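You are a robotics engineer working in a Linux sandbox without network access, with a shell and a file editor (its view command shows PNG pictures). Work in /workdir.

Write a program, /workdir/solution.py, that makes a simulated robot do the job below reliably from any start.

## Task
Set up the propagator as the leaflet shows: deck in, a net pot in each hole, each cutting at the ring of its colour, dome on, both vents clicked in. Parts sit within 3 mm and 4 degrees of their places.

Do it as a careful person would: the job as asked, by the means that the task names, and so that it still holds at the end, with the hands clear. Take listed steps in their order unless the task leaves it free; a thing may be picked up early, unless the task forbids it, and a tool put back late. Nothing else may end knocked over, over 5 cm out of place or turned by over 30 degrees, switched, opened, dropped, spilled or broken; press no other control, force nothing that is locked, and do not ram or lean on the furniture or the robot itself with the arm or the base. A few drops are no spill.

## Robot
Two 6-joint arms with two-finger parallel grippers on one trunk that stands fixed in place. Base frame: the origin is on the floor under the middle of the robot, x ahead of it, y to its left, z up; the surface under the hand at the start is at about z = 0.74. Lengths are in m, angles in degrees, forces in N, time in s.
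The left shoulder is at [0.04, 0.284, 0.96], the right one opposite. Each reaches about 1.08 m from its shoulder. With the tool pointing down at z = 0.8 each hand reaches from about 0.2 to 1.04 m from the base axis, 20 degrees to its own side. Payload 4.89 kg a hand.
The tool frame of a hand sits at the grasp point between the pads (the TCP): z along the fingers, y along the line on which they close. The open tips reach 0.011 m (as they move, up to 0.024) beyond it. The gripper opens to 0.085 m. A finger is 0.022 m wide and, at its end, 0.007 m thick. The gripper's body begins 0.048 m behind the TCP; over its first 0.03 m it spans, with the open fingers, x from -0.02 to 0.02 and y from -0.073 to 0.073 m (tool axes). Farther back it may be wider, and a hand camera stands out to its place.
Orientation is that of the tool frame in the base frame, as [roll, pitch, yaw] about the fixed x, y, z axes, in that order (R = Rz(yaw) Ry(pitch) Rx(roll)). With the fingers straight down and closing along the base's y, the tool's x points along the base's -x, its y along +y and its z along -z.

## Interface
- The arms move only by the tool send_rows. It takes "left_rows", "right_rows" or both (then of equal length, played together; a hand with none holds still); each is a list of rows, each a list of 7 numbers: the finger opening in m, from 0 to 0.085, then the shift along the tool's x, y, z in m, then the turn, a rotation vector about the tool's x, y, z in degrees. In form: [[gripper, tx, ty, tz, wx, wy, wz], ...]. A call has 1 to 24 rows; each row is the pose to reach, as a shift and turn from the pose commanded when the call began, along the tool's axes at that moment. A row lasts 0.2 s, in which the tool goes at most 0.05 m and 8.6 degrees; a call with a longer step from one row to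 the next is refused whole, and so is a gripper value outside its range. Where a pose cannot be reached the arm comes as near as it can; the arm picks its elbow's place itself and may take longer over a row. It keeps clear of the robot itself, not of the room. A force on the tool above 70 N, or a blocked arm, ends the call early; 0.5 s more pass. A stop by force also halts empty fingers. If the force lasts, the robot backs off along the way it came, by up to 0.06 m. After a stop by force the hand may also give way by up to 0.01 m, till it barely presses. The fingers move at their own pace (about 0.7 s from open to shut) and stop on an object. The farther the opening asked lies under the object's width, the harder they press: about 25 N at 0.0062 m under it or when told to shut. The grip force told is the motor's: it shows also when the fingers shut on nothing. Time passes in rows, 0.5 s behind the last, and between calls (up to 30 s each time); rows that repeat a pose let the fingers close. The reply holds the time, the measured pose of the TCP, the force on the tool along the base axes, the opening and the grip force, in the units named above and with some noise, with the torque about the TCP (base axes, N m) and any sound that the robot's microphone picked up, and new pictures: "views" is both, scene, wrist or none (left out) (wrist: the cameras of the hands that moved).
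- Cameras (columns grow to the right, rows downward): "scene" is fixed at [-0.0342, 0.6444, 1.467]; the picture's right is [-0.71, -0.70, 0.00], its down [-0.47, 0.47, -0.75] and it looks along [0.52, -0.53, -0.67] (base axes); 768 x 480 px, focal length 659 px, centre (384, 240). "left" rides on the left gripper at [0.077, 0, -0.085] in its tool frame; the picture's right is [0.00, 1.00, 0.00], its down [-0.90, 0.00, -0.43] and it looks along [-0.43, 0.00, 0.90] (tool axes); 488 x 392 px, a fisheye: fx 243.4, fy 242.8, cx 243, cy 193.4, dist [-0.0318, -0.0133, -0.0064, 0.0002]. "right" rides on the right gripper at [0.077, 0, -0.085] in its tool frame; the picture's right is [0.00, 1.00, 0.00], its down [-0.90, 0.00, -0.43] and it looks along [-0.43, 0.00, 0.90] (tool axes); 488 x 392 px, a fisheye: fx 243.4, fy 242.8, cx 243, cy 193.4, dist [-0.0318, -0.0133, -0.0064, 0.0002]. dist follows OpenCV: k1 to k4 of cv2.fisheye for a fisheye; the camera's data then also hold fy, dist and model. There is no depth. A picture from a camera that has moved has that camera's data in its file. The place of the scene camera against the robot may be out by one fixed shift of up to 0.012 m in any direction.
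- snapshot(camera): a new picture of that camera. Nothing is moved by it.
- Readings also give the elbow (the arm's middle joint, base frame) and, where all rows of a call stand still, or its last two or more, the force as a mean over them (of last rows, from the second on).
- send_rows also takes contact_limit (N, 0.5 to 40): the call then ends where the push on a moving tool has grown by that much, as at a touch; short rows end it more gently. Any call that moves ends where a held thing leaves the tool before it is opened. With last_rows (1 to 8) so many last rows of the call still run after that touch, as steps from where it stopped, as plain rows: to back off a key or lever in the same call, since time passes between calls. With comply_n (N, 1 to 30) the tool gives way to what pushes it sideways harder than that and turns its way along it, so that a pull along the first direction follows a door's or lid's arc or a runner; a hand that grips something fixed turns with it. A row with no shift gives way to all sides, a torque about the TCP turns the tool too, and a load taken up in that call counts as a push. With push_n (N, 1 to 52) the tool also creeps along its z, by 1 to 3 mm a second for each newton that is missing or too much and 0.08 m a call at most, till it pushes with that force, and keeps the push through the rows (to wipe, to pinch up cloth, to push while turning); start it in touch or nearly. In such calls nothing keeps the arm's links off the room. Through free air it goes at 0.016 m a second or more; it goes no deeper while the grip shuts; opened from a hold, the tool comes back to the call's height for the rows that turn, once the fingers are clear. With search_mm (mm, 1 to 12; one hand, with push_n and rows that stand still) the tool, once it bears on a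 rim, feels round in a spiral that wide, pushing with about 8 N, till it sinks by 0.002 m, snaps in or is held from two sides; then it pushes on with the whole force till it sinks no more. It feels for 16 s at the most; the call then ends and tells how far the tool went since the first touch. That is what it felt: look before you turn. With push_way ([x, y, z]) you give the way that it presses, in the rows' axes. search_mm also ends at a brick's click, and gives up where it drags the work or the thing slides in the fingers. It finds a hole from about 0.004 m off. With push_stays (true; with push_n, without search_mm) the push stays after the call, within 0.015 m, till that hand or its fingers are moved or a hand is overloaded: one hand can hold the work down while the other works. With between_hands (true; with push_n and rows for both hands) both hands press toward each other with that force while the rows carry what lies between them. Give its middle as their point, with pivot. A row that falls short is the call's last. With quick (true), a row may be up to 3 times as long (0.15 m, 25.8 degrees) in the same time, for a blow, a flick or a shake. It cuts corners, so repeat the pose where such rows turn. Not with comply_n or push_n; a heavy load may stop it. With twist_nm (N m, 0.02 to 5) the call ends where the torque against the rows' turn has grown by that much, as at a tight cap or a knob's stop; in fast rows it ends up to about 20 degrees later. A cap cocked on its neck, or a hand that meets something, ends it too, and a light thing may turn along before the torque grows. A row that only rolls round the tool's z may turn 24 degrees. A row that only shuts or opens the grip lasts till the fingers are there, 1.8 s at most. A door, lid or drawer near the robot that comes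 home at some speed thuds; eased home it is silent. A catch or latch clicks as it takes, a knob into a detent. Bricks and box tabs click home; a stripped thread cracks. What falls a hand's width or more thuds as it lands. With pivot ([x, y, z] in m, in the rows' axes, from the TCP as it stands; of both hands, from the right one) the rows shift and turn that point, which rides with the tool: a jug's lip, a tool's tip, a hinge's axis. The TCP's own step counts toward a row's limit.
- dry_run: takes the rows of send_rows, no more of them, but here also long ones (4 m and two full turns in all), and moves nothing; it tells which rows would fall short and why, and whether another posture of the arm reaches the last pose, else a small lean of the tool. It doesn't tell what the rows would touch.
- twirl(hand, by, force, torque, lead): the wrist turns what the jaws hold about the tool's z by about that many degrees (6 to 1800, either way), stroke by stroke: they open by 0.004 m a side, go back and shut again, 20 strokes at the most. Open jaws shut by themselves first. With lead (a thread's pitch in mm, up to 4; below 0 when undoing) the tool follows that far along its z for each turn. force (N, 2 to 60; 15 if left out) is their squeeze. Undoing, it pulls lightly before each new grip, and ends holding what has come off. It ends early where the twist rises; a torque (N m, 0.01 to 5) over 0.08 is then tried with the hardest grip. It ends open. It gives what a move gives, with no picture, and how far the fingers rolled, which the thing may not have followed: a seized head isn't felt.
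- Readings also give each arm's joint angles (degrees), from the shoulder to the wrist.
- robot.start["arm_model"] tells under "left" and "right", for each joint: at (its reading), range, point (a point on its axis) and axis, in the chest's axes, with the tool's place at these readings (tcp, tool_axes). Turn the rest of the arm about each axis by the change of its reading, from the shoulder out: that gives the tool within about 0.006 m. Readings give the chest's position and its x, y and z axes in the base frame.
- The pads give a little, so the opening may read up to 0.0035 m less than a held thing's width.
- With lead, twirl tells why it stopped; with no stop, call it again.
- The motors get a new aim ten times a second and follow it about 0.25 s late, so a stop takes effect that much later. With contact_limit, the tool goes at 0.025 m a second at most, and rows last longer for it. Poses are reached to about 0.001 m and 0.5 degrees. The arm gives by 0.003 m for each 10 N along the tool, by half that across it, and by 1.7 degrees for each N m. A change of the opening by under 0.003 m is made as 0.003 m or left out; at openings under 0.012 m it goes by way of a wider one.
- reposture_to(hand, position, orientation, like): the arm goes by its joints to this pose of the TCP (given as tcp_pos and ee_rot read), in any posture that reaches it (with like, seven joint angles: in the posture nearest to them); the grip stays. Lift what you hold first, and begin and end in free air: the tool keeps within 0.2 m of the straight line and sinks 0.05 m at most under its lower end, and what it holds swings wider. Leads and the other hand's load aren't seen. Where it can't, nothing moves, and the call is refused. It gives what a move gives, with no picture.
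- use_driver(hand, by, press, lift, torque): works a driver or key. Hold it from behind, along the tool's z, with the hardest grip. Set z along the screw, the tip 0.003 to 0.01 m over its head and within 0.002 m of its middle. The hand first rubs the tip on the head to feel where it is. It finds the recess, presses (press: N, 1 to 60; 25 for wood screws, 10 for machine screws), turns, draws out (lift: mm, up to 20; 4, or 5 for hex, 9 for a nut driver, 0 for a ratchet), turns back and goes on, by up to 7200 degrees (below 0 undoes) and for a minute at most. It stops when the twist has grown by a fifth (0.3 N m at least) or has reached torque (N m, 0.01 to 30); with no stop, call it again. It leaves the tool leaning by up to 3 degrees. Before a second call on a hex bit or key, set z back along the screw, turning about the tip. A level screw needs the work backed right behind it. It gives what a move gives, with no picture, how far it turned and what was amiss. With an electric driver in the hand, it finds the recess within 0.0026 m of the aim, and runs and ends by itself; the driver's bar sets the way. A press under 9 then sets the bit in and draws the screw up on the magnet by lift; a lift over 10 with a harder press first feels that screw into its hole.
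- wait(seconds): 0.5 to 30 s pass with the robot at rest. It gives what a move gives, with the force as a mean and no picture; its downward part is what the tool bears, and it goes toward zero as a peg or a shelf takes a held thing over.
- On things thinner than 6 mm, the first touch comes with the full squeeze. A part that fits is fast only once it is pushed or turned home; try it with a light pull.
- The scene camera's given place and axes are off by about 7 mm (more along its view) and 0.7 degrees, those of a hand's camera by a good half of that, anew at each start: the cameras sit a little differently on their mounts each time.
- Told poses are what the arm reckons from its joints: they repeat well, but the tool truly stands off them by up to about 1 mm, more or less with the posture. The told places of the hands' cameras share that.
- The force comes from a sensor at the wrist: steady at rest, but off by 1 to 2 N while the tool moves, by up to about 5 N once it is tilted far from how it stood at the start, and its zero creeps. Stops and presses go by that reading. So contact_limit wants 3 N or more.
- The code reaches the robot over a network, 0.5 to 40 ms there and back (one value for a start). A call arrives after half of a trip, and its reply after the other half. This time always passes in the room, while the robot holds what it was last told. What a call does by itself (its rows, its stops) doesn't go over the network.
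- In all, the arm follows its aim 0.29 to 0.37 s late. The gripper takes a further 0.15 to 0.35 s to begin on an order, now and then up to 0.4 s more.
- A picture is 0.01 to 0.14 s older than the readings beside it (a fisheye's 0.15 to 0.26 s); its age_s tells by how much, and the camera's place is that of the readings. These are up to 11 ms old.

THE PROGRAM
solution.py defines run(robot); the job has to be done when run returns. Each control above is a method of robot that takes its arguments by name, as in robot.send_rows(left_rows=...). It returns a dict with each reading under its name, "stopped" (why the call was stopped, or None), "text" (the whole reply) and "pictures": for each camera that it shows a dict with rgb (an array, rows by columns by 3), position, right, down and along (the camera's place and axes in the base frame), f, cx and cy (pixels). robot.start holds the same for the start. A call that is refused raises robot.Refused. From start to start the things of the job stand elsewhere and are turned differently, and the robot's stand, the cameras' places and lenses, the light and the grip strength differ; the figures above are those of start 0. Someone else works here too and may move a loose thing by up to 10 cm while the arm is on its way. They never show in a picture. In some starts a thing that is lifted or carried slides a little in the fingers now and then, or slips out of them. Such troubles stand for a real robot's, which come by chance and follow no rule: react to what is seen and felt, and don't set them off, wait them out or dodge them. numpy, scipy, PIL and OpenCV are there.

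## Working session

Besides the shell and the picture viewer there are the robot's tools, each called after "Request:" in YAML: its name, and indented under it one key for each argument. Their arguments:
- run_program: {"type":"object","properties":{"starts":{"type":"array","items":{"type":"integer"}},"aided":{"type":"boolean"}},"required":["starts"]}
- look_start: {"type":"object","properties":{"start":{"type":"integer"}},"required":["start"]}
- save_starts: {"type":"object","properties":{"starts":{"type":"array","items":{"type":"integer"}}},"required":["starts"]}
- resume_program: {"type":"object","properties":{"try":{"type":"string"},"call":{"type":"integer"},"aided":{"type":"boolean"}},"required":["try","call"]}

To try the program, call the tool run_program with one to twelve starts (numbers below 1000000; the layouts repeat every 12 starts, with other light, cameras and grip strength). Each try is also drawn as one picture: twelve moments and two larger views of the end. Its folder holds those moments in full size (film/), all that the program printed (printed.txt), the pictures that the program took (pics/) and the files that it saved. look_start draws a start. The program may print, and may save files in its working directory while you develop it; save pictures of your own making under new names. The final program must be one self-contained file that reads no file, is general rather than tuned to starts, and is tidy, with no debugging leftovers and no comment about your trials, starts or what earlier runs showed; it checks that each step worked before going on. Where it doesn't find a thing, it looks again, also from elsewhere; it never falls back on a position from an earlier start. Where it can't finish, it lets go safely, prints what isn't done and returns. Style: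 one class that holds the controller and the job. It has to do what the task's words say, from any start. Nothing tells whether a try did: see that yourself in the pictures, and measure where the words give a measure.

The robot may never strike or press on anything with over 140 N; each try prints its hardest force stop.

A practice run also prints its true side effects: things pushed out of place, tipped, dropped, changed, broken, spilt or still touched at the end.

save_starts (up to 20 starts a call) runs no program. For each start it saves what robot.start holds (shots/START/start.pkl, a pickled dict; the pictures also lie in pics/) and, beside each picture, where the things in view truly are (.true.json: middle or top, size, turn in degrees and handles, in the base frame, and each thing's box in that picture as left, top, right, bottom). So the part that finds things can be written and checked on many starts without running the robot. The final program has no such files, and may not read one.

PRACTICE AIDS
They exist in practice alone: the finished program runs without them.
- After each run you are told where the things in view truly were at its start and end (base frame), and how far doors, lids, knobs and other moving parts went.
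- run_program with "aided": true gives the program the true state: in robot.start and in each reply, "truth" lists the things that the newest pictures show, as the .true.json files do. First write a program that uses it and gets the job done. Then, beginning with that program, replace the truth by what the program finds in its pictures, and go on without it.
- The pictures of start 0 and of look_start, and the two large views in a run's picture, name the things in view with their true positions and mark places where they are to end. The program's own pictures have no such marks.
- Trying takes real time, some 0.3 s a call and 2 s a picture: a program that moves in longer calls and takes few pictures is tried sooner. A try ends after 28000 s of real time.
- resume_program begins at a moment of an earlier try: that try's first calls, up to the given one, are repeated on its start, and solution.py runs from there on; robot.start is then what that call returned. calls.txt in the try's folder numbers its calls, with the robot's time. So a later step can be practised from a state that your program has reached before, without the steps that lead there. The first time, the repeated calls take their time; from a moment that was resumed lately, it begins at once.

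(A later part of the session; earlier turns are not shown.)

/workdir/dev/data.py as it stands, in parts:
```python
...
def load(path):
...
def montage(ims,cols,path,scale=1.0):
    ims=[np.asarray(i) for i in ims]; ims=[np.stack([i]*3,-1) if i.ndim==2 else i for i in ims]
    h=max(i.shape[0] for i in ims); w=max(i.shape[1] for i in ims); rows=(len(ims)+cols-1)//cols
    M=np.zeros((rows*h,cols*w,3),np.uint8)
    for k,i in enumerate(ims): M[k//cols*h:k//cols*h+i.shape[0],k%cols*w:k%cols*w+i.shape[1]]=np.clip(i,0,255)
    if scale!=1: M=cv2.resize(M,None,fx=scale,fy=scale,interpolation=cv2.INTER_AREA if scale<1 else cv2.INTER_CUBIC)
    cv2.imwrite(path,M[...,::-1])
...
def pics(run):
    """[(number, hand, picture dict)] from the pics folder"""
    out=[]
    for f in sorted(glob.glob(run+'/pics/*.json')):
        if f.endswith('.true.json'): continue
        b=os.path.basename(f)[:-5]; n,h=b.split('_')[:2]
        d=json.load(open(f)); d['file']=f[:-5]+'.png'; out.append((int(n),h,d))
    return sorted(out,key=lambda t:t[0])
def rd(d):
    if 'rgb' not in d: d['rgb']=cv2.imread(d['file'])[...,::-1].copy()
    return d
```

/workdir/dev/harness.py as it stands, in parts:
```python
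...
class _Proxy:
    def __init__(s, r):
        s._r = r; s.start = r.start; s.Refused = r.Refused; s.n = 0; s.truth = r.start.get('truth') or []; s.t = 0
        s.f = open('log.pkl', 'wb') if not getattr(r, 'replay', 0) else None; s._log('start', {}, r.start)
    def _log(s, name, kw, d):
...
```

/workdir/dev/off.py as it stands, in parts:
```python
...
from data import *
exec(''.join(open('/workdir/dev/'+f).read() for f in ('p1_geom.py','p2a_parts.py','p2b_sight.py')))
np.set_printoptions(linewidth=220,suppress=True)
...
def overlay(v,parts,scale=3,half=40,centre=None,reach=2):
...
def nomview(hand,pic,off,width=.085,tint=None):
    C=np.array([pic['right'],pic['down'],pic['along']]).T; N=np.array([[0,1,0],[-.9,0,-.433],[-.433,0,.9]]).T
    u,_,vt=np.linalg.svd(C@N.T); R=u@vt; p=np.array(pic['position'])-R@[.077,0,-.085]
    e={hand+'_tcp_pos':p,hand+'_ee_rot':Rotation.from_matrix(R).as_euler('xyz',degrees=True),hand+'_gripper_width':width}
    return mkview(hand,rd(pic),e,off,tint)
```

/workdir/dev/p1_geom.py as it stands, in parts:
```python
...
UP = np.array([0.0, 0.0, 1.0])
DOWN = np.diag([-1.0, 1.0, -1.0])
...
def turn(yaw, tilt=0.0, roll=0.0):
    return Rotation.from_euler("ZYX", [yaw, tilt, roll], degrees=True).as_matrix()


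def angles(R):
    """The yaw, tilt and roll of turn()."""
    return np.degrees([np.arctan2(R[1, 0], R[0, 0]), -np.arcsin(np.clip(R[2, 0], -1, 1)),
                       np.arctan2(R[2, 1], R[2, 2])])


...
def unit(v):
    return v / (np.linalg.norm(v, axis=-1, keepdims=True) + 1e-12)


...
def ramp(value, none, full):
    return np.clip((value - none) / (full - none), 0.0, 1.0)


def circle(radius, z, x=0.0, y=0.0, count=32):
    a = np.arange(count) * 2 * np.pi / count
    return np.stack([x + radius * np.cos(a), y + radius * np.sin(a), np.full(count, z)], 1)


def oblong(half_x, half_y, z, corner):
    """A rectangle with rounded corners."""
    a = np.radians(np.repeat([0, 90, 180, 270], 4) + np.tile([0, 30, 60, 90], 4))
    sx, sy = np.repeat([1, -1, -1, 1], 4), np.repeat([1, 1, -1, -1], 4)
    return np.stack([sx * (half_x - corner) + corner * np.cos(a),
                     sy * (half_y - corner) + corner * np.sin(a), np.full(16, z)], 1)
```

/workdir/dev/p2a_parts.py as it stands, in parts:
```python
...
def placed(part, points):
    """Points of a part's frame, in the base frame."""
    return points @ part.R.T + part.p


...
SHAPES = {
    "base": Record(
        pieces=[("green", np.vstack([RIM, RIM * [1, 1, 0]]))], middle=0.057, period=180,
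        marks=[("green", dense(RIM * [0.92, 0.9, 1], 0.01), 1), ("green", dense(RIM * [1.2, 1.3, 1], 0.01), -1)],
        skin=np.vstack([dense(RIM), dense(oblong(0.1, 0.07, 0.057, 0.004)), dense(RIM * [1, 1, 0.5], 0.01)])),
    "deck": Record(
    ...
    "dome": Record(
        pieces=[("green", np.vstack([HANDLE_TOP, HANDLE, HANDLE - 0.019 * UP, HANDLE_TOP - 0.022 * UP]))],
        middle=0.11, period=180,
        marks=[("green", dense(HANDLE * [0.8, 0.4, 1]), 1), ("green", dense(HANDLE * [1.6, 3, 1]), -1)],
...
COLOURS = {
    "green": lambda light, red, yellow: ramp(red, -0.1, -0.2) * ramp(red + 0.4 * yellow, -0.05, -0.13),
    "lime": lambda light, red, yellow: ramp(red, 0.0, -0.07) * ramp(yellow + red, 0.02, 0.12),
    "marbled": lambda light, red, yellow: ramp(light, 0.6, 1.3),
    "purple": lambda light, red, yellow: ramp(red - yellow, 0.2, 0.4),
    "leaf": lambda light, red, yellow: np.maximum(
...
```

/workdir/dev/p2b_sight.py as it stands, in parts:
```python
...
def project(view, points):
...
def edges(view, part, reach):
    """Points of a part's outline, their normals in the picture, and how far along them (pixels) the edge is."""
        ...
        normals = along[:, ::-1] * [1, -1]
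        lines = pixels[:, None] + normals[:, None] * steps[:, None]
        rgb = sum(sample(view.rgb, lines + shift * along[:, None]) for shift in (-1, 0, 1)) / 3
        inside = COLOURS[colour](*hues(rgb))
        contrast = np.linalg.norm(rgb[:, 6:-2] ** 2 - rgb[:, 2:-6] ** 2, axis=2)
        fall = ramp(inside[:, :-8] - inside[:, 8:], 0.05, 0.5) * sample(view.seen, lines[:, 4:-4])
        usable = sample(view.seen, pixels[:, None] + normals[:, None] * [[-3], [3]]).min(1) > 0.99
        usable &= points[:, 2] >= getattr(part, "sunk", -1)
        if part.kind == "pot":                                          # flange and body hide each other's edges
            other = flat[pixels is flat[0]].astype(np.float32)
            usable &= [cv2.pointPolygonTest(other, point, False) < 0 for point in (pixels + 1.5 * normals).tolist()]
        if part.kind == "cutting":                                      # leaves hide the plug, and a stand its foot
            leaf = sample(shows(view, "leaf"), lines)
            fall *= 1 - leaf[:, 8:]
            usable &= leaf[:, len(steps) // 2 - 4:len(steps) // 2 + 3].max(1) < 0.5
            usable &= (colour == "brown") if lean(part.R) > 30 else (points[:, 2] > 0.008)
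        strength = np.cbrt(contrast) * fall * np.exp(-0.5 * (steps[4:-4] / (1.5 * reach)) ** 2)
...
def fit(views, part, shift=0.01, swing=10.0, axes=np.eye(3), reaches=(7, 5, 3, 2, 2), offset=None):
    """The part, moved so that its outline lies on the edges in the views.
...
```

Request:
resume_program:
  try: "011_start4"
  call: 289
  aided: true

```text
start 4: the program ran to its end; ended at 1548 s after 597 calls; force stops 0; side effects: none; picture: runs/012_start4/film.png
truly, at the start (base frame, m): green propagator base middle [0.59, -0.01, 0.777], turned -90.0 degrees; grey cell deck middle [0.595, -0.275, 0.762], turned -90.0 degrees; black net pot middle [0.418, 0.404, 0.768], turned 108.0 degrees; lime cutting middle [0.435, -0.203, 0.801], turned 0.0 degrees; black net pot middle [0.435, 0.336, 0.768], turned 67.0 degrees; lime cutting middle [0.47, -0.415, 0.801], turned -31.0 degrees; black net pot middle [0.375, 0.248, 0.768], turned -15.0 degrees; marbled cutting middle [0.38, -0.063, 0.801], turned -79.0 degrees; black net pot middle [0.442, 0.125, 0.768], turned 176.0 degrees; marbled cutting middle [0.382, -0.273, 0.801], turned 49.0 degrees; black net pot middle [0.372, 0.103, 0.768], turned -125.0 degrees; purple cutting middle [0.468, -0.123, 0.801], turned -40.0 degrees; black net pot middle [0.435, 0.06, 0.768], turned -90.0 degrees; purple cutting middle [0.473, -0.292, 0.801], turned 156.0 degrees; clear propagator dome middle [0.616, 0.26, 0.809], turned 51.0 degrees; orange air vent middle [0.46, -0.008, 0.758], turned -90.0 degrees
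truly, at the end (base frame, m): green propagator base middle [0.59, -0.01, 0.777], turned -90.0 degrees; grey cell deck middle [0.589, -0.01, 0.804], turned -90.0 degrees; black net pot middle [0.556, -0.069, 0.779], turned 86.0 degrees; lime cutting middle [0.622, 0.051, 0.816], turned 36.0 degrees; black net pot middle [0.622, -0.069, 0.779], turned -38.0 degrees; lime cutting middle [0.557, 0.052, 0.816], turned 0.0 degrees; black net pot middle [0.556, -0.009, 0.779], turned -73.0 degrees; marbled cutting middle [0.622, -0.008, 0.816], turned -36.0 degrees; black net pot middle [0.556, 0.052, 0.779], turned 70.0 degrees; marbled cutting middle [0.555, -0.008, 0.816], turned -42.0 degrees; black net pot middle [0.622, -0.009, 0.779], turned -179.0 degrees; purple cutting middle [0.622, -0.069, 0.816], turned -59.0 degrees; black net pot middle [0.622, 0.051, 0.779], turned 6.0 degrees; purple cutting middle [0.556, -0.07, 0.816], turned -147.0 degrees; clear propagator dome middle [0.614, 0.258, 0.809], turned 56.0 degrees; orange air vent middle [0.46, -0.008, 0.758], turned -90.0 degrees
True ['stopped', 'text', 'time_s', 'left_tcp_pos', 'left_ee_rot', 'left_wrist_force', 'left_mean force', 'left_torque', 'left_gripper_width', 'left_finger_force', 'left_joint angles', 'left_elbow', 'right_tcp_pos', 'right_ee_rot', 'right_wrist_force', 'right_mean force', 'right_torque', 'right_gripper_width', 'right_finger_force', 'right_joint angles', 'right_elbow', "right joints allow a turn about the tool's z of", 'chest position', 'chest axes', 'truth', 'pictures', 'arm_model']
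the pot for lime ring 2: the pot is not where it was
the pot for lime ring 2: the pot is not where it was
the pot for lime ring 2: the pot is not where it was
the pot for lime ring 2: the pot is not where it was
the pot for lime ring 2: the pot is not where it was
the pot for lime ring 2: no loose pot is to be seen
the dome: the dome does not go into the base
the dome: the dome does not go into the base
the dome: the dome does not go into the base
the dome: the dome does not go into the base
the dome: stopped in row 4 (left hand): the held thing left the tool; the commanded pose is now the measured one
the dome: the dome does not go into the base
the dome: the dome does not go into the base
Not done: the dome, vent 1, vent 2, the last look
```

```bash
cd /workdir/runs/012_start4; ls; grep -v "^        <" dbg.txt | cut -c1-200 | head -60; echo ...; grep -n "put_in_base dome" dbg.txt
```

```text
calls.txt
dbg.txt
film
film.png
pics
printed.txt
solution.py
[2 0s] > None begin 
  [15] calibrate() = <deck [588.4, -8.1, 791.6] y89.8 l0.2 s0.75 err[-0.6, 1.8, 1.1] t0> off [3.6, -1.3, 1.6, -5.2, -5.6, 2.6] board 0.7496
  [21] locate(base) = <base [589.8, -8.1, 747.8] y89.8 l0.3 s0.92 err[-0.4, 1.9, -0.7] t0> 
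[25] locate(deck) = <deck [588.5, -8.1, 791.4] y89.9 l0.7 s0.76 err[-0.4, 1.7, 0.9] t0> 
  [29] locate(deck) = <deck [588.5, -8.0, 791.7] y89.9 l0.5 s0.77 err[-0.5, 1.9, 1.2] t0> 
      fit s0.66 d[-0.5, -0.0, 0.0]
  [35] sits(pot 0) = True 
      fit s0.92 d[-0.1, 0.3, 0.1]
  [35] sits(cutting 0) = True 
      fit s0.59 d[-0.1, 0.7, 0.4]
  [35] sits(pot 1) = False 
      fit s0.88 d[0.3, 1.5, -0.4]
  [35] sits(cutting 1) = True 
      fit s0.63 d[0.0, 0.6, 0.9]
  [35] sits(pot 2) = True 
      fit s0.92 d[-0.5, 0.6, 0.6]
  [35] sits(cutting 2) = True 
      fit s0.79 d[-0.2, 0.6, 1.2]
  [35] sits(pot 3) = True 
      fit s0.70 d[-1.0, 0.9, 1.9]
  [35] sits(cutting 3) = True 
      fit s0.67 d[-0.2, -0.0, 1.5]
  [35] sits(pot 4) = True 
      fit s0.96 d[-0.2, -0.6, 0.4]
  [35] sits(cutting 4) = True 
      fit s0.68 d[-0.2, -0.1, 0.8]
  [35] sits(pot 5) = True 
      fit s0.87 d[-0.3, -0.9, -0.9]
  [35] sits(cutting 5) = True 
[35] review() = [view view view] [('cutting', 0), ('cutting', 1), ('cutting', 2), ('cutting', 3), ('cutting', 4), ('cutting', 5), ('pot', 0), ('pot', 2), ('pot', 3), ('pot', 4), ('pot', 5)]
[35 580s] > right fill pot 1
  [47] survey(right) = None 
    [60] calibrate() = <deck [587.3, -9.4, 791.4] y89.7 l0.6 s0.77 err[-1.7, 0.5, 0.9] t0> off [-0.2, -0.2, 6.8, -5.4, 3.7, 4.1] board 0.7496
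  [72] survey(left) = None 
  [73 642s] > right pick <pot [620.4, -728.4, 747.0] y-3.7 l19.9 s0.55> -72.02 -19.9
      fit s0.01 d[-1.6, -1.0, -0.0]
  [76] !! pick: the pot is not where it was
[76] !! fill: the pot is not where it was
[76 650s] > right recover 
[79 653s] > right fill pot 1
  [91] survey(right) = None 
  [104] survey(left) = None 
  [105 698s] > right right <pot [607.1, -611.4, 785.7] y-177.6 l148.1 s0.54>
    [105 698s] > right pick <pot [607.1, -611.4, 785.7] y-177.6 l148.1 s0.54> -89.25 45
        fit s0.09 d[-2.0, -4.5, -0.1]
    [108] !! pick: the pot is not where it was
  [108] !! right: the pot is not where it was
[108] !! fill: the pot is not where it was
[108 706s] > right recover 
[111 709s] > right fill pot 1
  [123] survey(right) = None 
  [136] survey(left) = None 
  [137 752s] > right pick <pot [619.8, -728.4, 746.1] y-1.4 l18.7 s0.56> -73.95 -18.68
      fit s0.01 d[-0.1, -0.0, -0.0]
  [140] !! pick: the pot is not where it was
[140] !! fill: the pot is not where it was
[140 760s] > right recover 
[143 763s] > right fill pot 1
  [155] survey(right) = None 
  [168] survey(left) = None 
...
159:[244 934s] > left put_in_base dome
208:[296 1026s] > left put_in_base dome
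257:[348 1115s] > left put_in_base dome
306:[400 1207s] > left put_in_base dome
356:[452 1299s] > left put_in_base dome
397:[493 1366s] > left put_in_base dome
446:[545 1458s] > left put_in_base dome
```

```bash
cd /workdir/runs/012_start4; sed -n '159,450p' dbg.txt | grep -v "^        <\|sits(\|^        fit\|review\|survey" | cut -c1-230 | head -90; sed -n 30,45p dbg.txt | cut -c1-150
```

```text
[244 934s] > left put_in_base dome
    [260] locate(deck) = <deck [587.3, -9.2, 791.2] y89.7 l0.2 s0.77 err[-1.7, 0.8, 0.7] t0> 
  [270] locate(base) = <base [588.6, -9.2, 747.6] y89.6 l0.0 s0.84 err[-1.4, 0.8, -0.9] t0> 
  [274] locate(dome) = <dome [615.5, 259.6, 747.3] y50.7 l0.7 s1.00 err[-1.2, 0.1, -1.7] t0> 
  [274 987s] > left pick <dome [615.5, 259.6, 747.3] y50.7 l0.7 s1.00 err[-1.2, 0.1, -1.7] t0> 50.71 -0.05311
      fit s1.00 d[0.2, 0.3, -0.0]
    [280] lower() = True [614.9, 260.4, 874.3] f[0.4, -0.1, 0.4]
  [282] pick() = None held <dome [-0.5, -0.6, 127.0] y179.6 l179.6 s1.00> w14.1 -> <dome [616.0, 259.8, 777.5] y50.5 l0.7 s1.00 err[0.4, -0.7, -1.5] t0>
      fit s0.90 d[-1.8, 2.2, 0.1]
  [285] check_hold() = view held <dome [-2.7, 1.3, 126.9] y-179.0 l178.9 s0.90> w14.1 -> <dome [587.6, -7.0, 882.8] y88.2 l1.1 s0.90 err[-1.2, 1.8, -1.2] t1>
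      fit s0.58 d[-0.3, 0.1, -0.0]
  [285] follow(base) = True 
      [288] STOPPED stopped in row 6 (left hand): the force on the tool changed by as much as was asked; the commanded pose now li [ 0.5899 -0.0092  0.9288] [ 0.5 -0.1 -0.3]
  [288] lower() = False [589.9, -9.2, 928.8] f[0.5, -0.1, -0.3]
[288] !! put_in_base: the dome does not go into the base
[288 1011s] > left recover 
      [292] STOPPED stopped in row 8 (left hand): the force on the tool changed by as much as was asked; the commanded pose now li [0.6156 0.2599 0.8756] [ 0.6 -0.1 -0.6]
    [292] lower() = True [615.6, 259.9, 875.6] f[0.6, -0.1, -0.6]
    [294] release() = <dome [616.2, 260.9, 748.7] y50.3 l0.6 s0.90 err[-0.4, 1.9, -0.4] t0> 
  [294] put_back() = <dome [616.2, 260.9, 748.7] y50.3 l0.6 s0.90 err[-0.4, 1.9, -0.4] t0> 
[296 1026s] > left put_in_base dome
    [312] locate(deck) = <deck [587.2, -9.3, 791.2] y89.7 l0.3 s0.76 err[-1.7, 0.7, 0.7] t0> 
  [322] locate(base) = <base [588.6, -9.2, 747.4] y89.7 l0.2 s0.85 err[-1.4, 0.7, -1.1] t0> 
  [326] locate(dome) = <dome [615.7, 258.7, 747.3] y51.1 l0.9 s1.00 err[-1.1, 0.2, -1.7] t0> 
  [326 1076s] > left pick <dome [615.7, 258.7, 747.3] y51.1 l0.9 s1.00 err[-1.1, 0.2, -1.7] t0> 51.07 -0.1255
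      fit s1.00 d[0.1, 0.4, -0.1]
    [332] lower() = True [615.4, 260.2, 874.2] f[0.7, -0.2, 0.5]
  [334] pick() = None held <dome [2.1, -2.1, 126.9] y-179.9 l178.8 s1.00> w14.1 -> <dome [615.9, 258.8, 777.3] y51.0 l0.8 s1.00 err[0.2, -0.8, -1.7] t0>
      fit s1.00 d[-1.8, 1.9, 0.1]
  [337] check_hold() = view held <dome [0.2, -0.3, 126.9] y-178.6 l179.3 s1.00> w14.1 -> <dome [587.9, -7.9, 883.2] y88.1 l0.4 s1.00 err[-1.2, 1.6, -1.8] t1>
      fit s0.56 d[-0.4, -0.3, -0.0]
  [337] follow(base) = True 
      [340] STOPPED stopped in row 6 (left hand): the force on the tool changed by as much as was asked; the commanded pose now li [ 0.5899 -0.0093  0.9311] [ 0.6 -0.1 -0.6]
  [340] lower() = False [589.9, -9.3, 931.1] f[0.6, -0.1, -0.6]
[340] !! put_in_base: the dome does not go into the base
[340 1099s] > left recover 
      [344] STOPPED stopped in row 8 (left hand): the force on the tool changed by as much as was asked; the commanded pose now li [0.6149 0.2596 0.8744] [ 0.8 -0.1 -0.1]
    [344] lower() = True [614.9, 259.6, 874.4] f[0.8, -0.1, -0.1]
    [346] release() = <dome [615.8, 259.5, 747.5] y51.1 l1.0 s1.00 err[-0.2, 0.8, -1.5] t0> 
  [346] put_back() = <dome [615.8, 259.5, 747.5] y51.1 l1.0 s1.00 err[-0.2, 0.8, -1.5] t0> 
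[348 1115s] > left put_in_base dome
    [364] locate(deck) = <deck [587.1, -9.4, 791.3] y89.7 l0.2 s0.77 err[-1.9, 0.6, 0.8] t0> 
  [374] locate(base) = <base [588.6, -9.1, 748.5] y89.7 l0.1 s0.88 err[-1.4, 0.8, 0.0] t0> 
  [378] locate(dome) = <dome [614.6, 258.5, 747.4] y52.2 l0.7 s1.00 err[-1.0, -0.2, -1.6] t0> 
  [378 1166s] > left pick <dome [614.6, 258.5, 747.4] y52.2 l0.7 s1.00 err[-1.0, -0.2, -1.6] t0> 52.24 -0.04347
      fit s1.00 d[-0.0, 0.5, -0.0]
    [384] lower() = True [613.7, 259.5, 875.0] f[0.2, 0.0, -0.2]
  [386] pick() = None held <dome [-0.6, -0.8, 127.8] y-179.9 l179.5 s1.00> w14.1 -> <dome [614.5, 259.4, 777.1] y52.1 l0.5 s1.00 err[0.0, -0.3, -1.9] t0>
      fit s0.80 d[-1.6, 2.7, 0.2]
  [389] check_hold() = view held <dome [-3.3, 0.9, 127.6] y-178.6 l178.6 s0.80> w14.1 -> <dome [588.7, -6.9, 884.0] y88.4 l0.9 s0.80 err[-1.2, 1.1, -1.0] t0>
      fit s0.51 d[-0.6, -0.0, -0.0]
  [389] follow(base) = False 
      [392] STOPPED stopped in row 6 (left hand): the force on the tool changed by as much as was asked; the commanded pose now li [ 0.5898 -0.0097  0.9326] [ 1.   0.1 -0.6]
  [392] lower() = False [589.8, -9.7, 932.6] f[1.0, 0.1, -0.6]
[392] !! put_in_base: the dome does not go into the base
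[392 1192s] > left recover 
    [396] lower() = True [614.8, 258.1, 875.8] f[0.3, -0.6, 2.9]
    [398] release() = <dome [615.9, 259.5, 748.2] y52.1 l0.9 s0.80 err[-0.0, 1.2, -0.8] t0> 
  [398] put_back() = <dome [615.9, 259.5, 748.2] y52.1 l0.9 s0.80 err[-0.0, 1.2, -0.8] t0> 
[400 1207s] > left put_in_base dome
    [416] locate(deck) = <deck [587.0, -9.5, 790.8] y89.7 l0.3 s0.77 err[-2.1, 0.4, 0.3] t0> 
  [426] locate(base) = <base [588.6, -9.3, 747.1] y89.5 l0.2 s0.89 err[-1.5, 0.7, -1.4] t0> 
  [430] locate(dome) = <dome [615.5, 257.2, 745.6] y53.3 l1.0 s1.00 err[-0.4, -0.4, -3.4] t0> 
  [430 1259s] > left pick <dome [615.5, 257.2, 745.6] y53.3 l1.0 s1.00 err[-0.4, -0.4, -3.4] t0> 53.32 -0.2814
      fit s1.00 d[0.3, 1.2, 0.2]
    [436] lower() = True [613.8, 259.1, 873.3] f[0.9, -0.3, 0.8]
  [438] pick() = None held <dome [-0.5, -2.7, 127.6] y-179.7 l178.6 s1.00> w14.1 -> <dome [615.6, 259.4, 775.5] y53.1 l0.8 s1.00 err[0.7, 0.6, -3.5] t0>
      fit s0.90 d[-2.0, 2.4, 1.5]
  [441] check_hold() = view held <dome [-2.8, -0.6, 126.1] y-178.3 l178.4 s0.90> w14.1 -> <dome [587.2, -7.4, 884.5] y88.0 l1.0 s0.90 err[-1.4, 2.6, -2.6] t1>
      fit s0.51 d[-0.3, 0.0, 0.0]
  [441] follow(base) = False 
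      [444] STOPPED stopped in row 5 (left hand): the force on the tool changed by as much as was asked; the commanded pose now li [ 0.5904 -0.0095  0.9303] [ 0.9 -0.3 -0.4]
  [444] lower() = False [590.4, -9.5, 930.3] f[0.9, -0.3, -0.4]
[444] !! put_in_base: the dome does not go into the base
[444 1283s] > left recover 
      [448] STOPPED stopped in row 8 (left hand): the force on the tool changed by as much as was asked; the commanded pose now li [0.6151 0.2583 0.874 ] [0.8 0.1 0.4]
    [448] lower() = True [615.1, 258.3, 874.0] f[0.8, 0.1, 0.4]
    [450] release() = <dome [616.4, 259.2, 747.8] y53.1 l1.2 s0.90 err[0.2, 2.1, -1.2] t0> 
  [450] put_back() = <dome [616.4, 259.2, 747.8] y53.1 l1.2 s0.90 err[0.2, 2.1, -1.2] t0> 
[452 1299s] > left put_in_base dome
    [468] locate(deck) = <deck [587.2, -9.3, 791.4] y89.7 l0.3 s0.77 err[-1.8, 0.7, 0.9] t0> 
  [478] locate(base) = <base [588.6, -9.3, 748.5] y89.6 l0.3 s0.87 err[-1.2, 0.7, -0.0] t0> 
  [482] locate(dome) = <dome [614.8, 256.8, 746.8] y54.6 l0.7 s1.00 err[-1.0, 0.1, -2.2] t0> 
  [482 1349s] > left pick <dome [614.8, 256.8, 746.8] y54.6 l0.7 s1.00 err[-1.0, 0.1, -2.2] t0> 54.59 -0.1946
      fit s1.00 d[-0.2, 0.8, 0.0]
    [488] lower() = True [613.8, 257.7, 873.6] f[1.1, -0.1, 1.4]
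      [490] STOPPED stopped in row 4 (left hand): the held thing left the tool; the commanded pose is now the measured one [0.6134 0.2578 0.904 ] [ 1.3 -0.4  0.5]
  [490] !! pick: stopped in row 4 (left hand): the held thing left the tool; the commanded pose is now the measured one
[490] !! put_in_base: stopped in row 4 (left hand): the held thing left the tool; the commanded pose is now the measured one
[490 1364s] > left recover 
[35] review() = [view view view] [('cutting', 0), ('cutting', 1), ('cutting', 2), ('cutting', 3), ('cutting', 4), ('cutting', 5), ('pot', 0), ('pot', 
[35 580s] > right fill pot 1
  [47] survey(right) = None 
        <pot [620.4, -728.4, 747.0] y-3.7 l19.9 s0.55> 0.55
        <vent [460.5, -6.2, 749.6] y0.0 l0.0 s0.84 err[0.5, 1.8, 1.1] t0> 1.18
        <vent [404.6, -5.8, 749.6] y0.1 l0.0 s0.80> 1.12
    [60] calibrate() = <deck [587.3, -9.4, 791.4] y89.7 l0.6 s0.77 err[-1.7, 0.5, 0.9] t0> off [-0.2, -0.2, 6.8, -5.4, 3.7, 4.1] board 0.7496
  [72] survey(left) = None 
        <pot [594.0, 623.9, 779.2] y-178.4 l136.0 s0.51> 0.51
        <vent [457.1, -7.3, 749.6] y-0.1 l0.0 s0.82 err[-2.9, 0.7, 1.1] t0> 1.14
        <vent [401.1, -7.0, 749.6] y0.1 l0.0 s0.81> 1.13
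        <pot [620.4, -728.4, 747.0] y-3.7 l19.9 s0.55> 0.55
        <dome [614.0, 260.4, 748.5] y50.6 l0.1 s0.84 err[-1.9, 0.3, -0.5] t0> 0.98
  [73 642s] > right pick <pot [620.4, -728.4, 747.0] y-3.7 l19.9 s0.55> -72.02 -19.9
      fit s0.01 d[-1.6, -1.0, -0.0]
  [76] !! pick: the pot is not where it was
```

```bash
cd /workdir/dev; sed -i "s/s.f = open('log.pkl', 'wb') if not getattr(r, 'replay', 0) else None;/s.f = open('log.pkl', 'wb');/" harness.py; export OMP_NUM_THREADS=1 OPENBLAS_NUM_THREADS=1; cat > u3.py <<'E'
from off import *
P=[(n,d) for n,h,d in pics('../runs/012_start4') if h=='left']
sel=[(n,d) for n,d in P if abs(d['position'][0]-.59)<.01 and d['position'][2]>1.05 and abs(d['along'][2]+.9)<.02][:1]+[(n,d) for n,d in P if abs(d['position'][0]-.57)<.02 and d['position'][1]>.15 and d['position'][2]<1.03][:1]
print([(n,d['position']) for n,d in sel])
montage([rd(d)['rgb'] for n,d in sel],2,'/tmp/a.png',1.5)
import json
for t in json.load(open('../shots/4/pics/000_scene.true.json'))['things']:
    if 'dome' in t['name'] or 'deck' in t['name'] or 'base' in t['name']: print(t)
E
timeout 300 python u3.py
```

```text
[(631, [0.5875, -0.087, 1.094]), (623, [0.5651, 0.201, 0.9861])]
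{'name': 'green propagator base', 'centre': [0.59, -0.01, 0.777], 'size': [0.205, 0.145, 0.057], 'yaw': -90.0, 'tilt': 0, 'foot_top_z': [0.749, 0.806], 'box': [270, 127, 399, 236]}
{'name': 'grey cell deck', 'centre': [0.595, -0.275, 0.762], 'size': [0.196, 0.136, 0.027], 'yaw': -90.0, 'tilt': 0, 'foot_top_z': [0.749, 0.776], 'box': [349, 88, 447, 151]}
{'name': 'clear propagator dome', 'centre': [0.616, 0.26, 0.809], 'size': [0.196, 0.136, 0.12], 'yaw': 51.0, 'tilt': 0, 'foot_top_z': [0.749, 0.869], 'box': [147, 198, 310, 339]}
```

View /tmp/a.png

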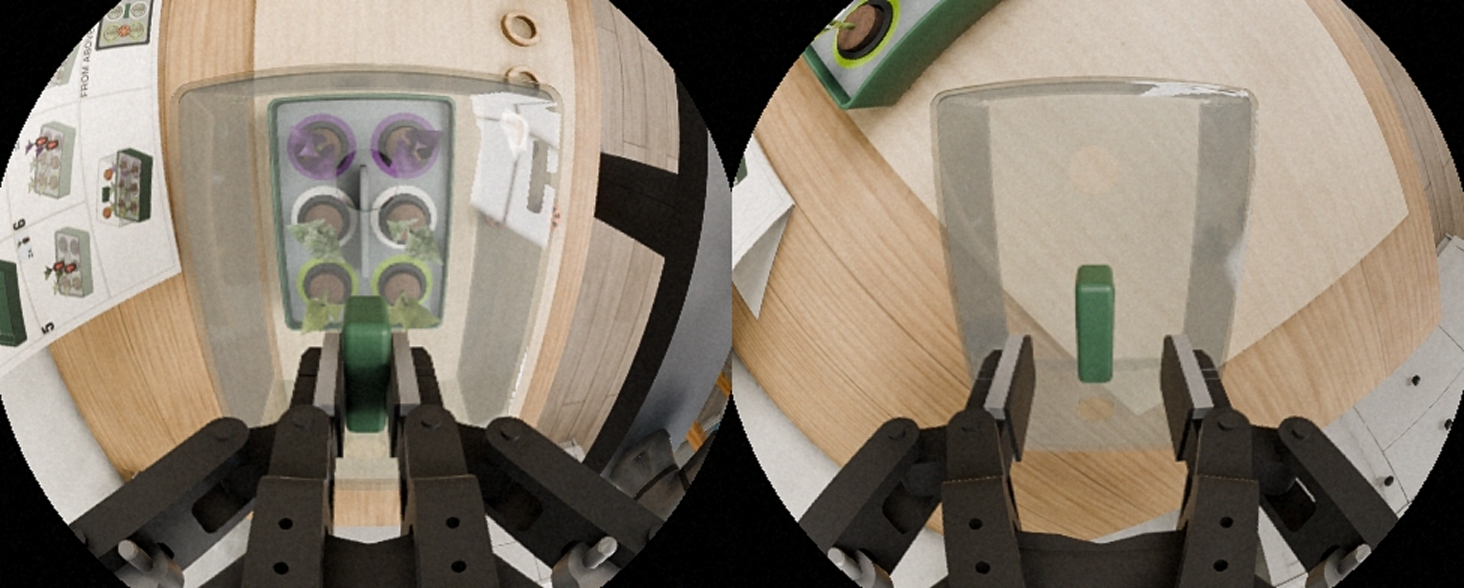

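```bash
cd /workdir/dev; export OMP_NUM_THREADS=1 OPENBLAS_NUM_THREADS=1; python - <<'E'
def sub(f,a,b):
    s=open(f).read(); assert s.count(a)==1,(f,a,s.count(a)); open(f,'w').write(s.replace(a,b))
sub('p2a_parts.py','''    "soil":''','''    "clear": lambda light, red, yellow: 3 * np.log(light + 0.05),       # only its steps count: less glass, more light
    "glass": lambda light, red, yellow: -3 * np.log(light + 0.05),
    "soil":''')
sub('p2b_sight.py','''        if part.kind == "pot":  ''','''        if colour in ("clear", "glass") and np.ptp(points[:, 0]) > 0.1:  # only where the wall is seen from inside
            outward = (points[:, :2] / points[:, :2].max(0)) ** 15
            usable &= (unit(outward) * (eye - points)[:, :2]).sum(1) < -0.07 * (eye - points)[:, 2]
        if part.kind == "pot":  ''')
E
cat > u4.py <<'E'
from off import *
P=[(n,d) for n,h,d in pics('../runs/012_start4') if h=='left' and 600<n<632]
print([(n,d['position']) for n,d in P])
off=np.array([-0.2,-0.2,6.8,-5.4,3.7,4.1])/1000
V={n:nomview('left',d,off,.044 if n==623 else .014 if n==631 else .085) for n,d in P}
dome=Record(kind='dome',p=np.array([.6155,.2596,.749]),R=turn(50.7))
H=SHAPES['dome'].pieces[0]
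vs=[V[n] for n in V if 615<n<=623]
def setp(fx,fy,fz,tx,ty,tz,c=.006):
    SHAPES['dome'].pieces=[H,('clear',oblong(fx,fy,fz,c)),('glass',oblong(tx,ty,tz,c))]+[('clear',circle(.009,.098,x)) for x in (-.058,.058)]
setp(.097,.067,0,.093,.063,.097)
b=fit(vs,dome,(.005,.005,.0003),(.1,.1,3),reaches=(5,4,3,2,2)); print(b.p,angles(b.R),b.share)
for v in vs:
    Pt,n,o=edges(v,b,3); W=placed(b,Pt)
    print('cam',((v.p-b.p)@b.R).round(3))
    for name,m in (('foot',Pt[:,2]<.01),('top',(abs(Pt[:,2]-.097)<1e-4)),('hole',(abs(Pt[:,2]-.098)<1e-5)&(abs(Pt[:,0])>.04))):
        s=name
        for sn,mm in (('+x',Pt[:,0]>.092),('-x',Pt[:,0]<-.092),('+y',Pt[:,1]>.062),('-y',Pt[:,1]<-.062)) if name!='hole' else (('all',m),):
            k=m&mm&~np.isnan(o)
            if k.sum()>2:
                out=unit((Pt[k,:2]/abs(Pt[m,:2]).max(0))**15) if name!='hole' else unit(Pt[k,:2]-np.sign(Pt[k,:1])*[.058,0])
                sl=((project(v,placed(b,Pt[k]+np.c_[out,0*out[:,0]]*.001))-project(v,W[k]))*n[k]).sum(1)
                s+='  %s %d/%d %.1f+-%.1f'%(sn,k.sum(),(m&mm).sum(),np.median(o[k]/sl),np.std(o[k]/sl))
        print('  ',s)
montage([overlay(v,[b],1.7,140) for v in vs],3,'/tmp/a.png')
E
timeout 300 python u4.py
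```

```text
[(601, [0.492, 0.4617, 1.0496]), (603, [0.5189, -0.0102, 1.0371]), (605, [0.5791, 0.0353, 1.042]), (608, [0.5787, 0.0364, 1.0514]), (610, [0.5619, -0.0098, 1.0551]), (612, [0.5703, -0.0525, 1.0519]), (614, [0.5228, -0.0092, 1.046]), (616, [0.5805, 0.0362, 1.0505]), (618, [0.5601, 0.2601, 1.0504]), (620, [0.6073, 0.295, 1.0547]), (623, [0.5651, 0.201, 0.9861]), (631, [0.5875, -0.087, 1.094])]
[0.61384609 0.26038728 0.74889614] [50.68444945  0.03039765  0.09451334] 0.7487875848690592
cam [-0.196 -0.116  0.295]
   foot  +x 3/4 -3.8+-0.9
   top
   hole
cam [-0.034  0.041  0.295]
   foot  +x 28/28 -0.5+-0.8  -x 29/29 -0.4+-0.2  +y 41/41 -0.4+-0.2  -y 41/41 -0.5+-0.5
   top  +x 16/19 0.5+-1.6  -x 26/26 0.4+-0.2  +y 38/39 0.8+-0.6  -y 38/38 -0.4+-0.7
   hole  all 10/44 -0.5+-0.9
cam [0.022 0.027 0.299]
   foot  +x 26/28 -0.6+-1.0  -x 27/29 -0.1+-0.1  +y 41/41 -0.3+-0.7  -y 39/41 -0.4+-0.9
   top  +x 26/26 0.5+-0.2  -x 17/19 -0.0+-1.6  +y 39/39 0.3+-0.8  -y 36/38 0.2+-0.3
   hole  all 27/44 0.2+-1.2
cam [-0.074  0.     0.231]
   foot  +x 11/18 -0.3+-2.0  -x 28/29 -0.5+-1.0  +y 33/33 -0.5+-0.2  -y 34/34 -0.6+-0.7
   top  +x 4/16 2.5+-2.1  -x 26/26 1.2+-1.0  +y 23/25 -1.3+-0.8  -y 24/24 -0.2+-0.1
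   hole  all 8/44 0.1+-0.8
```

View /tmp/a.png

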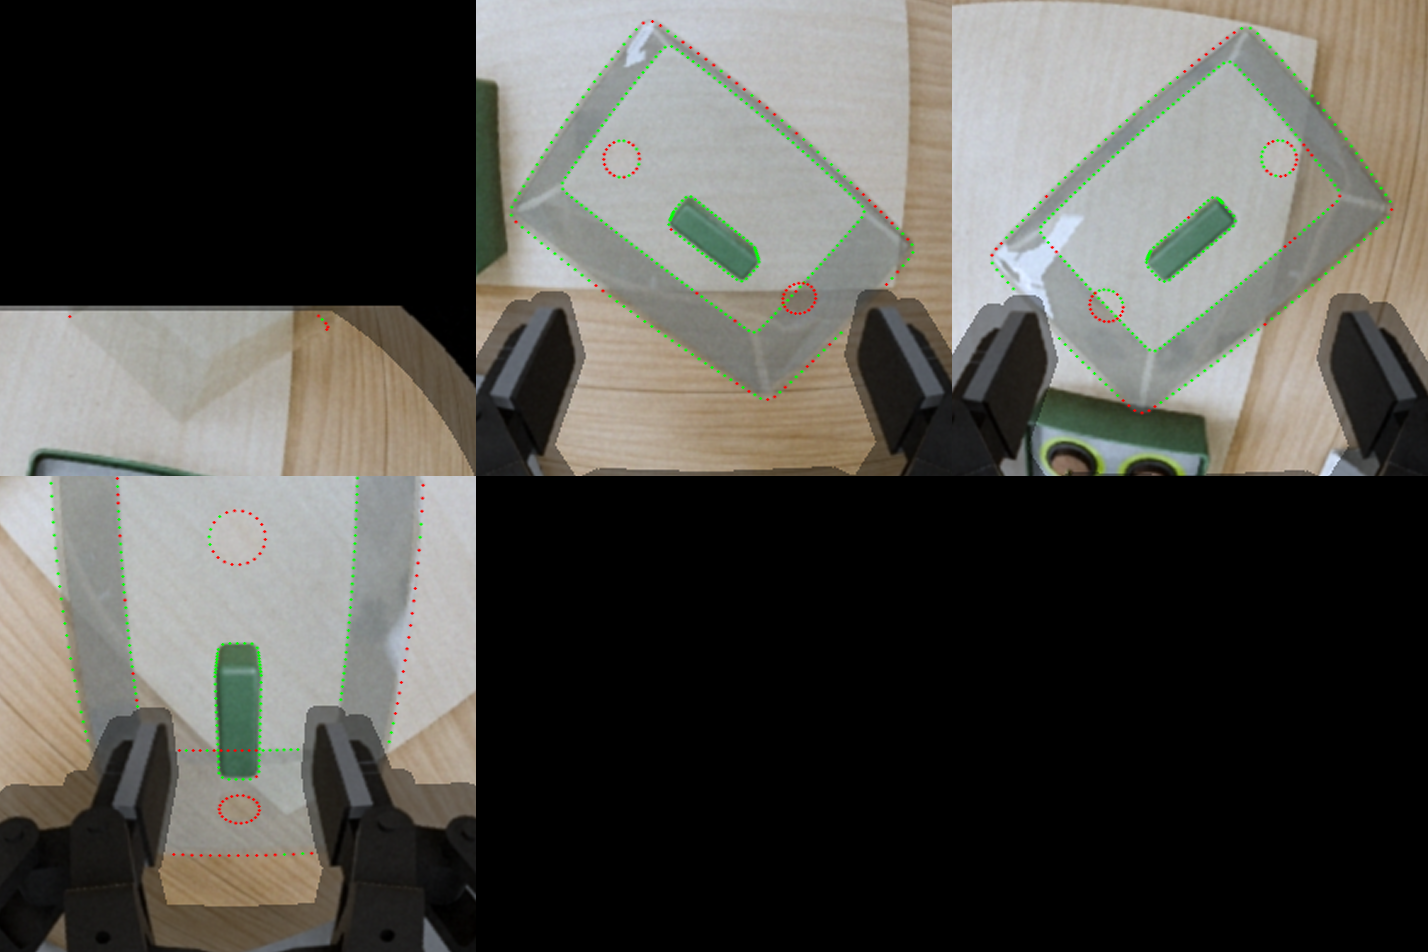

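```bash
cd /workdir/dev; export OMP_NUM_THREADS=1 OPENBLAS_NUM_THREADS=1; python - <<'E'
def sub(f,a,b):
    s=open(f).read(); assert s.count(a)==1,(f,a,s.count(a)); open(f,'w').write(s.replace(a,b))
sub('p2a_parts.py','''HANDLE_TOP - 0.022 * UP]))],
''','''HANDLE_TOP - 0.022 * UP])),
                ("clear", oblong(0.0966, 0.0666, 0.0, 0.005)),
                ("glass", np.vstack([oblong(0.0935, 0.0635, 0.094, 0.006), oblong(0.092, 0.062, 0.098, 0.005)]))],
''')
sub('p2b_sight.py','''        if colour in ("clear", "glass") and np.ptp(points[:, 0]) > 0.1:  # only where the wall is seen from inside''','''        if colour in ("clear", "glass"):                                # only where the wall is seen from inside''')
E
cat > u5.py <<'E'
from off import *
P=[(n,d) for n,h,d in pics('../runs/012_start4') if h=='left']
sel=[(n,d) for n,d in P if abs(d['position'][0]-.59)<.01 and d['position'][2]>1.05 and abs(d['along'][2]+.9)<.02]
off=np.array([-0.2,-0.2,6.8,-5.4,3.7,4.1])/1000
base=Record(kind='base',p=np.array([.5886,-.0092,.7485]),R=turn(89.7))
g0=COLOURS['green']; ims=[]
for n,d in sel:
    v=nomview('left',d,off,.014)
    C=np.array([d['right'],d['down'],d['along']]).T; N=np.array([[0,1,0],[-.9,0,-.433],[-.433,0,.9]]).T
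    u,_,vt=np.linalg.svd(C@N.T); R=u@vt; p=np.array(d['position'])-R@[.077,0,-.085]
    dome=Record(kind='dome',p=p-.1258*UP,R=R@DOWN)
    b=fit([v],dome,(.002,.0005,.002),(1,3,1),axes=R,reaches=(9,7,5,3,2,2))
    print(n,'tcp',p.round(4),angles(R@DOWN).round(1),'dome',((b.p-dome.p)*1000).round(1),angles(b.R).round(1),round(b.share,2))
    for w in (0,.3,.6):
        COLOURS['green']=lambda l,r,y:g0(l,r,y)+w*ramp(l,.9,.3)
        c=fit([v],base,(0.004, 0.004, 0.0003), (0.05, 0.05,3)); print('    base',w,((c.p-base.p)*1000).round(1),angles(c.R).round(1),round(c.share,2))
    ims.append(overlay(v,[b,c],2,165,centre=(243,170)))
    COLOURS['green']=g0
montage(ims[:2],2,'/tmp/a.png')
E
timeout 300 python u5.py
```

```text
631 tcp [ 0.5881 -0.0101  1.0089] [89.2  0.1  0.3] dome [-1.2  0.2  3.7] [89.1 -0.6  0.8] 0.64
    base 0 [-0.4  0.  -0. ] [89.8  0.   0. ] 0.5
    base 0.3 [-0.4  0.  -0. ] [89.8 -0.   0. ] 0.94
    base 0.6 [-0.4  0.  -0. ] [89.8 -0.   0. ] 0.95
685 tcp [ 0.5877 -0.0089  1.0091] [89.5 -0.3  0.7] dome [-0.9 -1.2  4.5] [89.3 -0.3  0.9] 0.64
    base 0 [-0.6 -0.4 -0. ] [89.8  0.   0. ] 0.35
    base 0.3 [-0.5 -0.5 -0. ] [89.8 -0.   0. ] 0.91
    base 0.6 [-0.5 -0.5 -0. ] [89.8 -0.   0. ] 0.92
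739 tcp [ 0.5887 -0.0093  1.0108] [89.8  0.6  0.2] dome [-0.6 -0.3  3.6] [89.6 -0.5  0.6] 0.64
    base 0 [-0.6 -0.1 -0. ] [89.6  0.   0. ] 0.32
    base 0.3 [-0.5 -0.2 -0. ] [89.8 -0.   0. ] 0.88
    base 0.6 [-0.4 -0.2 -0. ] [89.8 -0.   0. ] 0.91
792 tcp [ 0.5882 -0.0095  1.01  ] [89.7  0.5  1.4] dome [-1.7 -1.8  3.2] [89.4 -0.4  3. ] 0.57
    base 0 [-0.4 -0.2 -0. ] [89.6  0.   0. ] 0.37
    base 0.3 [-0.3 -0.3 -0. ] [89.7 -0.   0. ] 0.87
    base 0.6 [-0.4 -0.3 -0. ] [89.8 -0.   0. ] 0.88
887 tcp [ 0.5879 -0.0098  1.0095] [89.9  0.1  1. ] dome [-1.5 -1.2  5.9] [89.7 -0.4  1.3] 0.65
    base 0 [-0.3 -0.5 -0. ] [89.9  0.   0. ] 0.44
    base 0.3 [-0.3 -0.6 -0. ] [89.9 -0.   0. ] 0.87
    base 0.6 [-0.3 -0.6 -0. ] [89.9 -0.   0. ] 0.91
940 tcp [ 0.5877 -0.0103  1.0114] [89.8  0.2  1.3] dome [-0.5  0.5  2.7] [89.6 -0.3  2. ] 0.56
    base 0 [-0.6 -0.2 -0. ] [89.7 -0.  -0. ] 0.39
    base 0.3 [-0.4 -0.3 -0. ] [89.8 -0.  -0. ] 0.83
    base 0.6 [-0.4 -0.3 -0. ] [89.8 -0.  -0. ] 0.88
```

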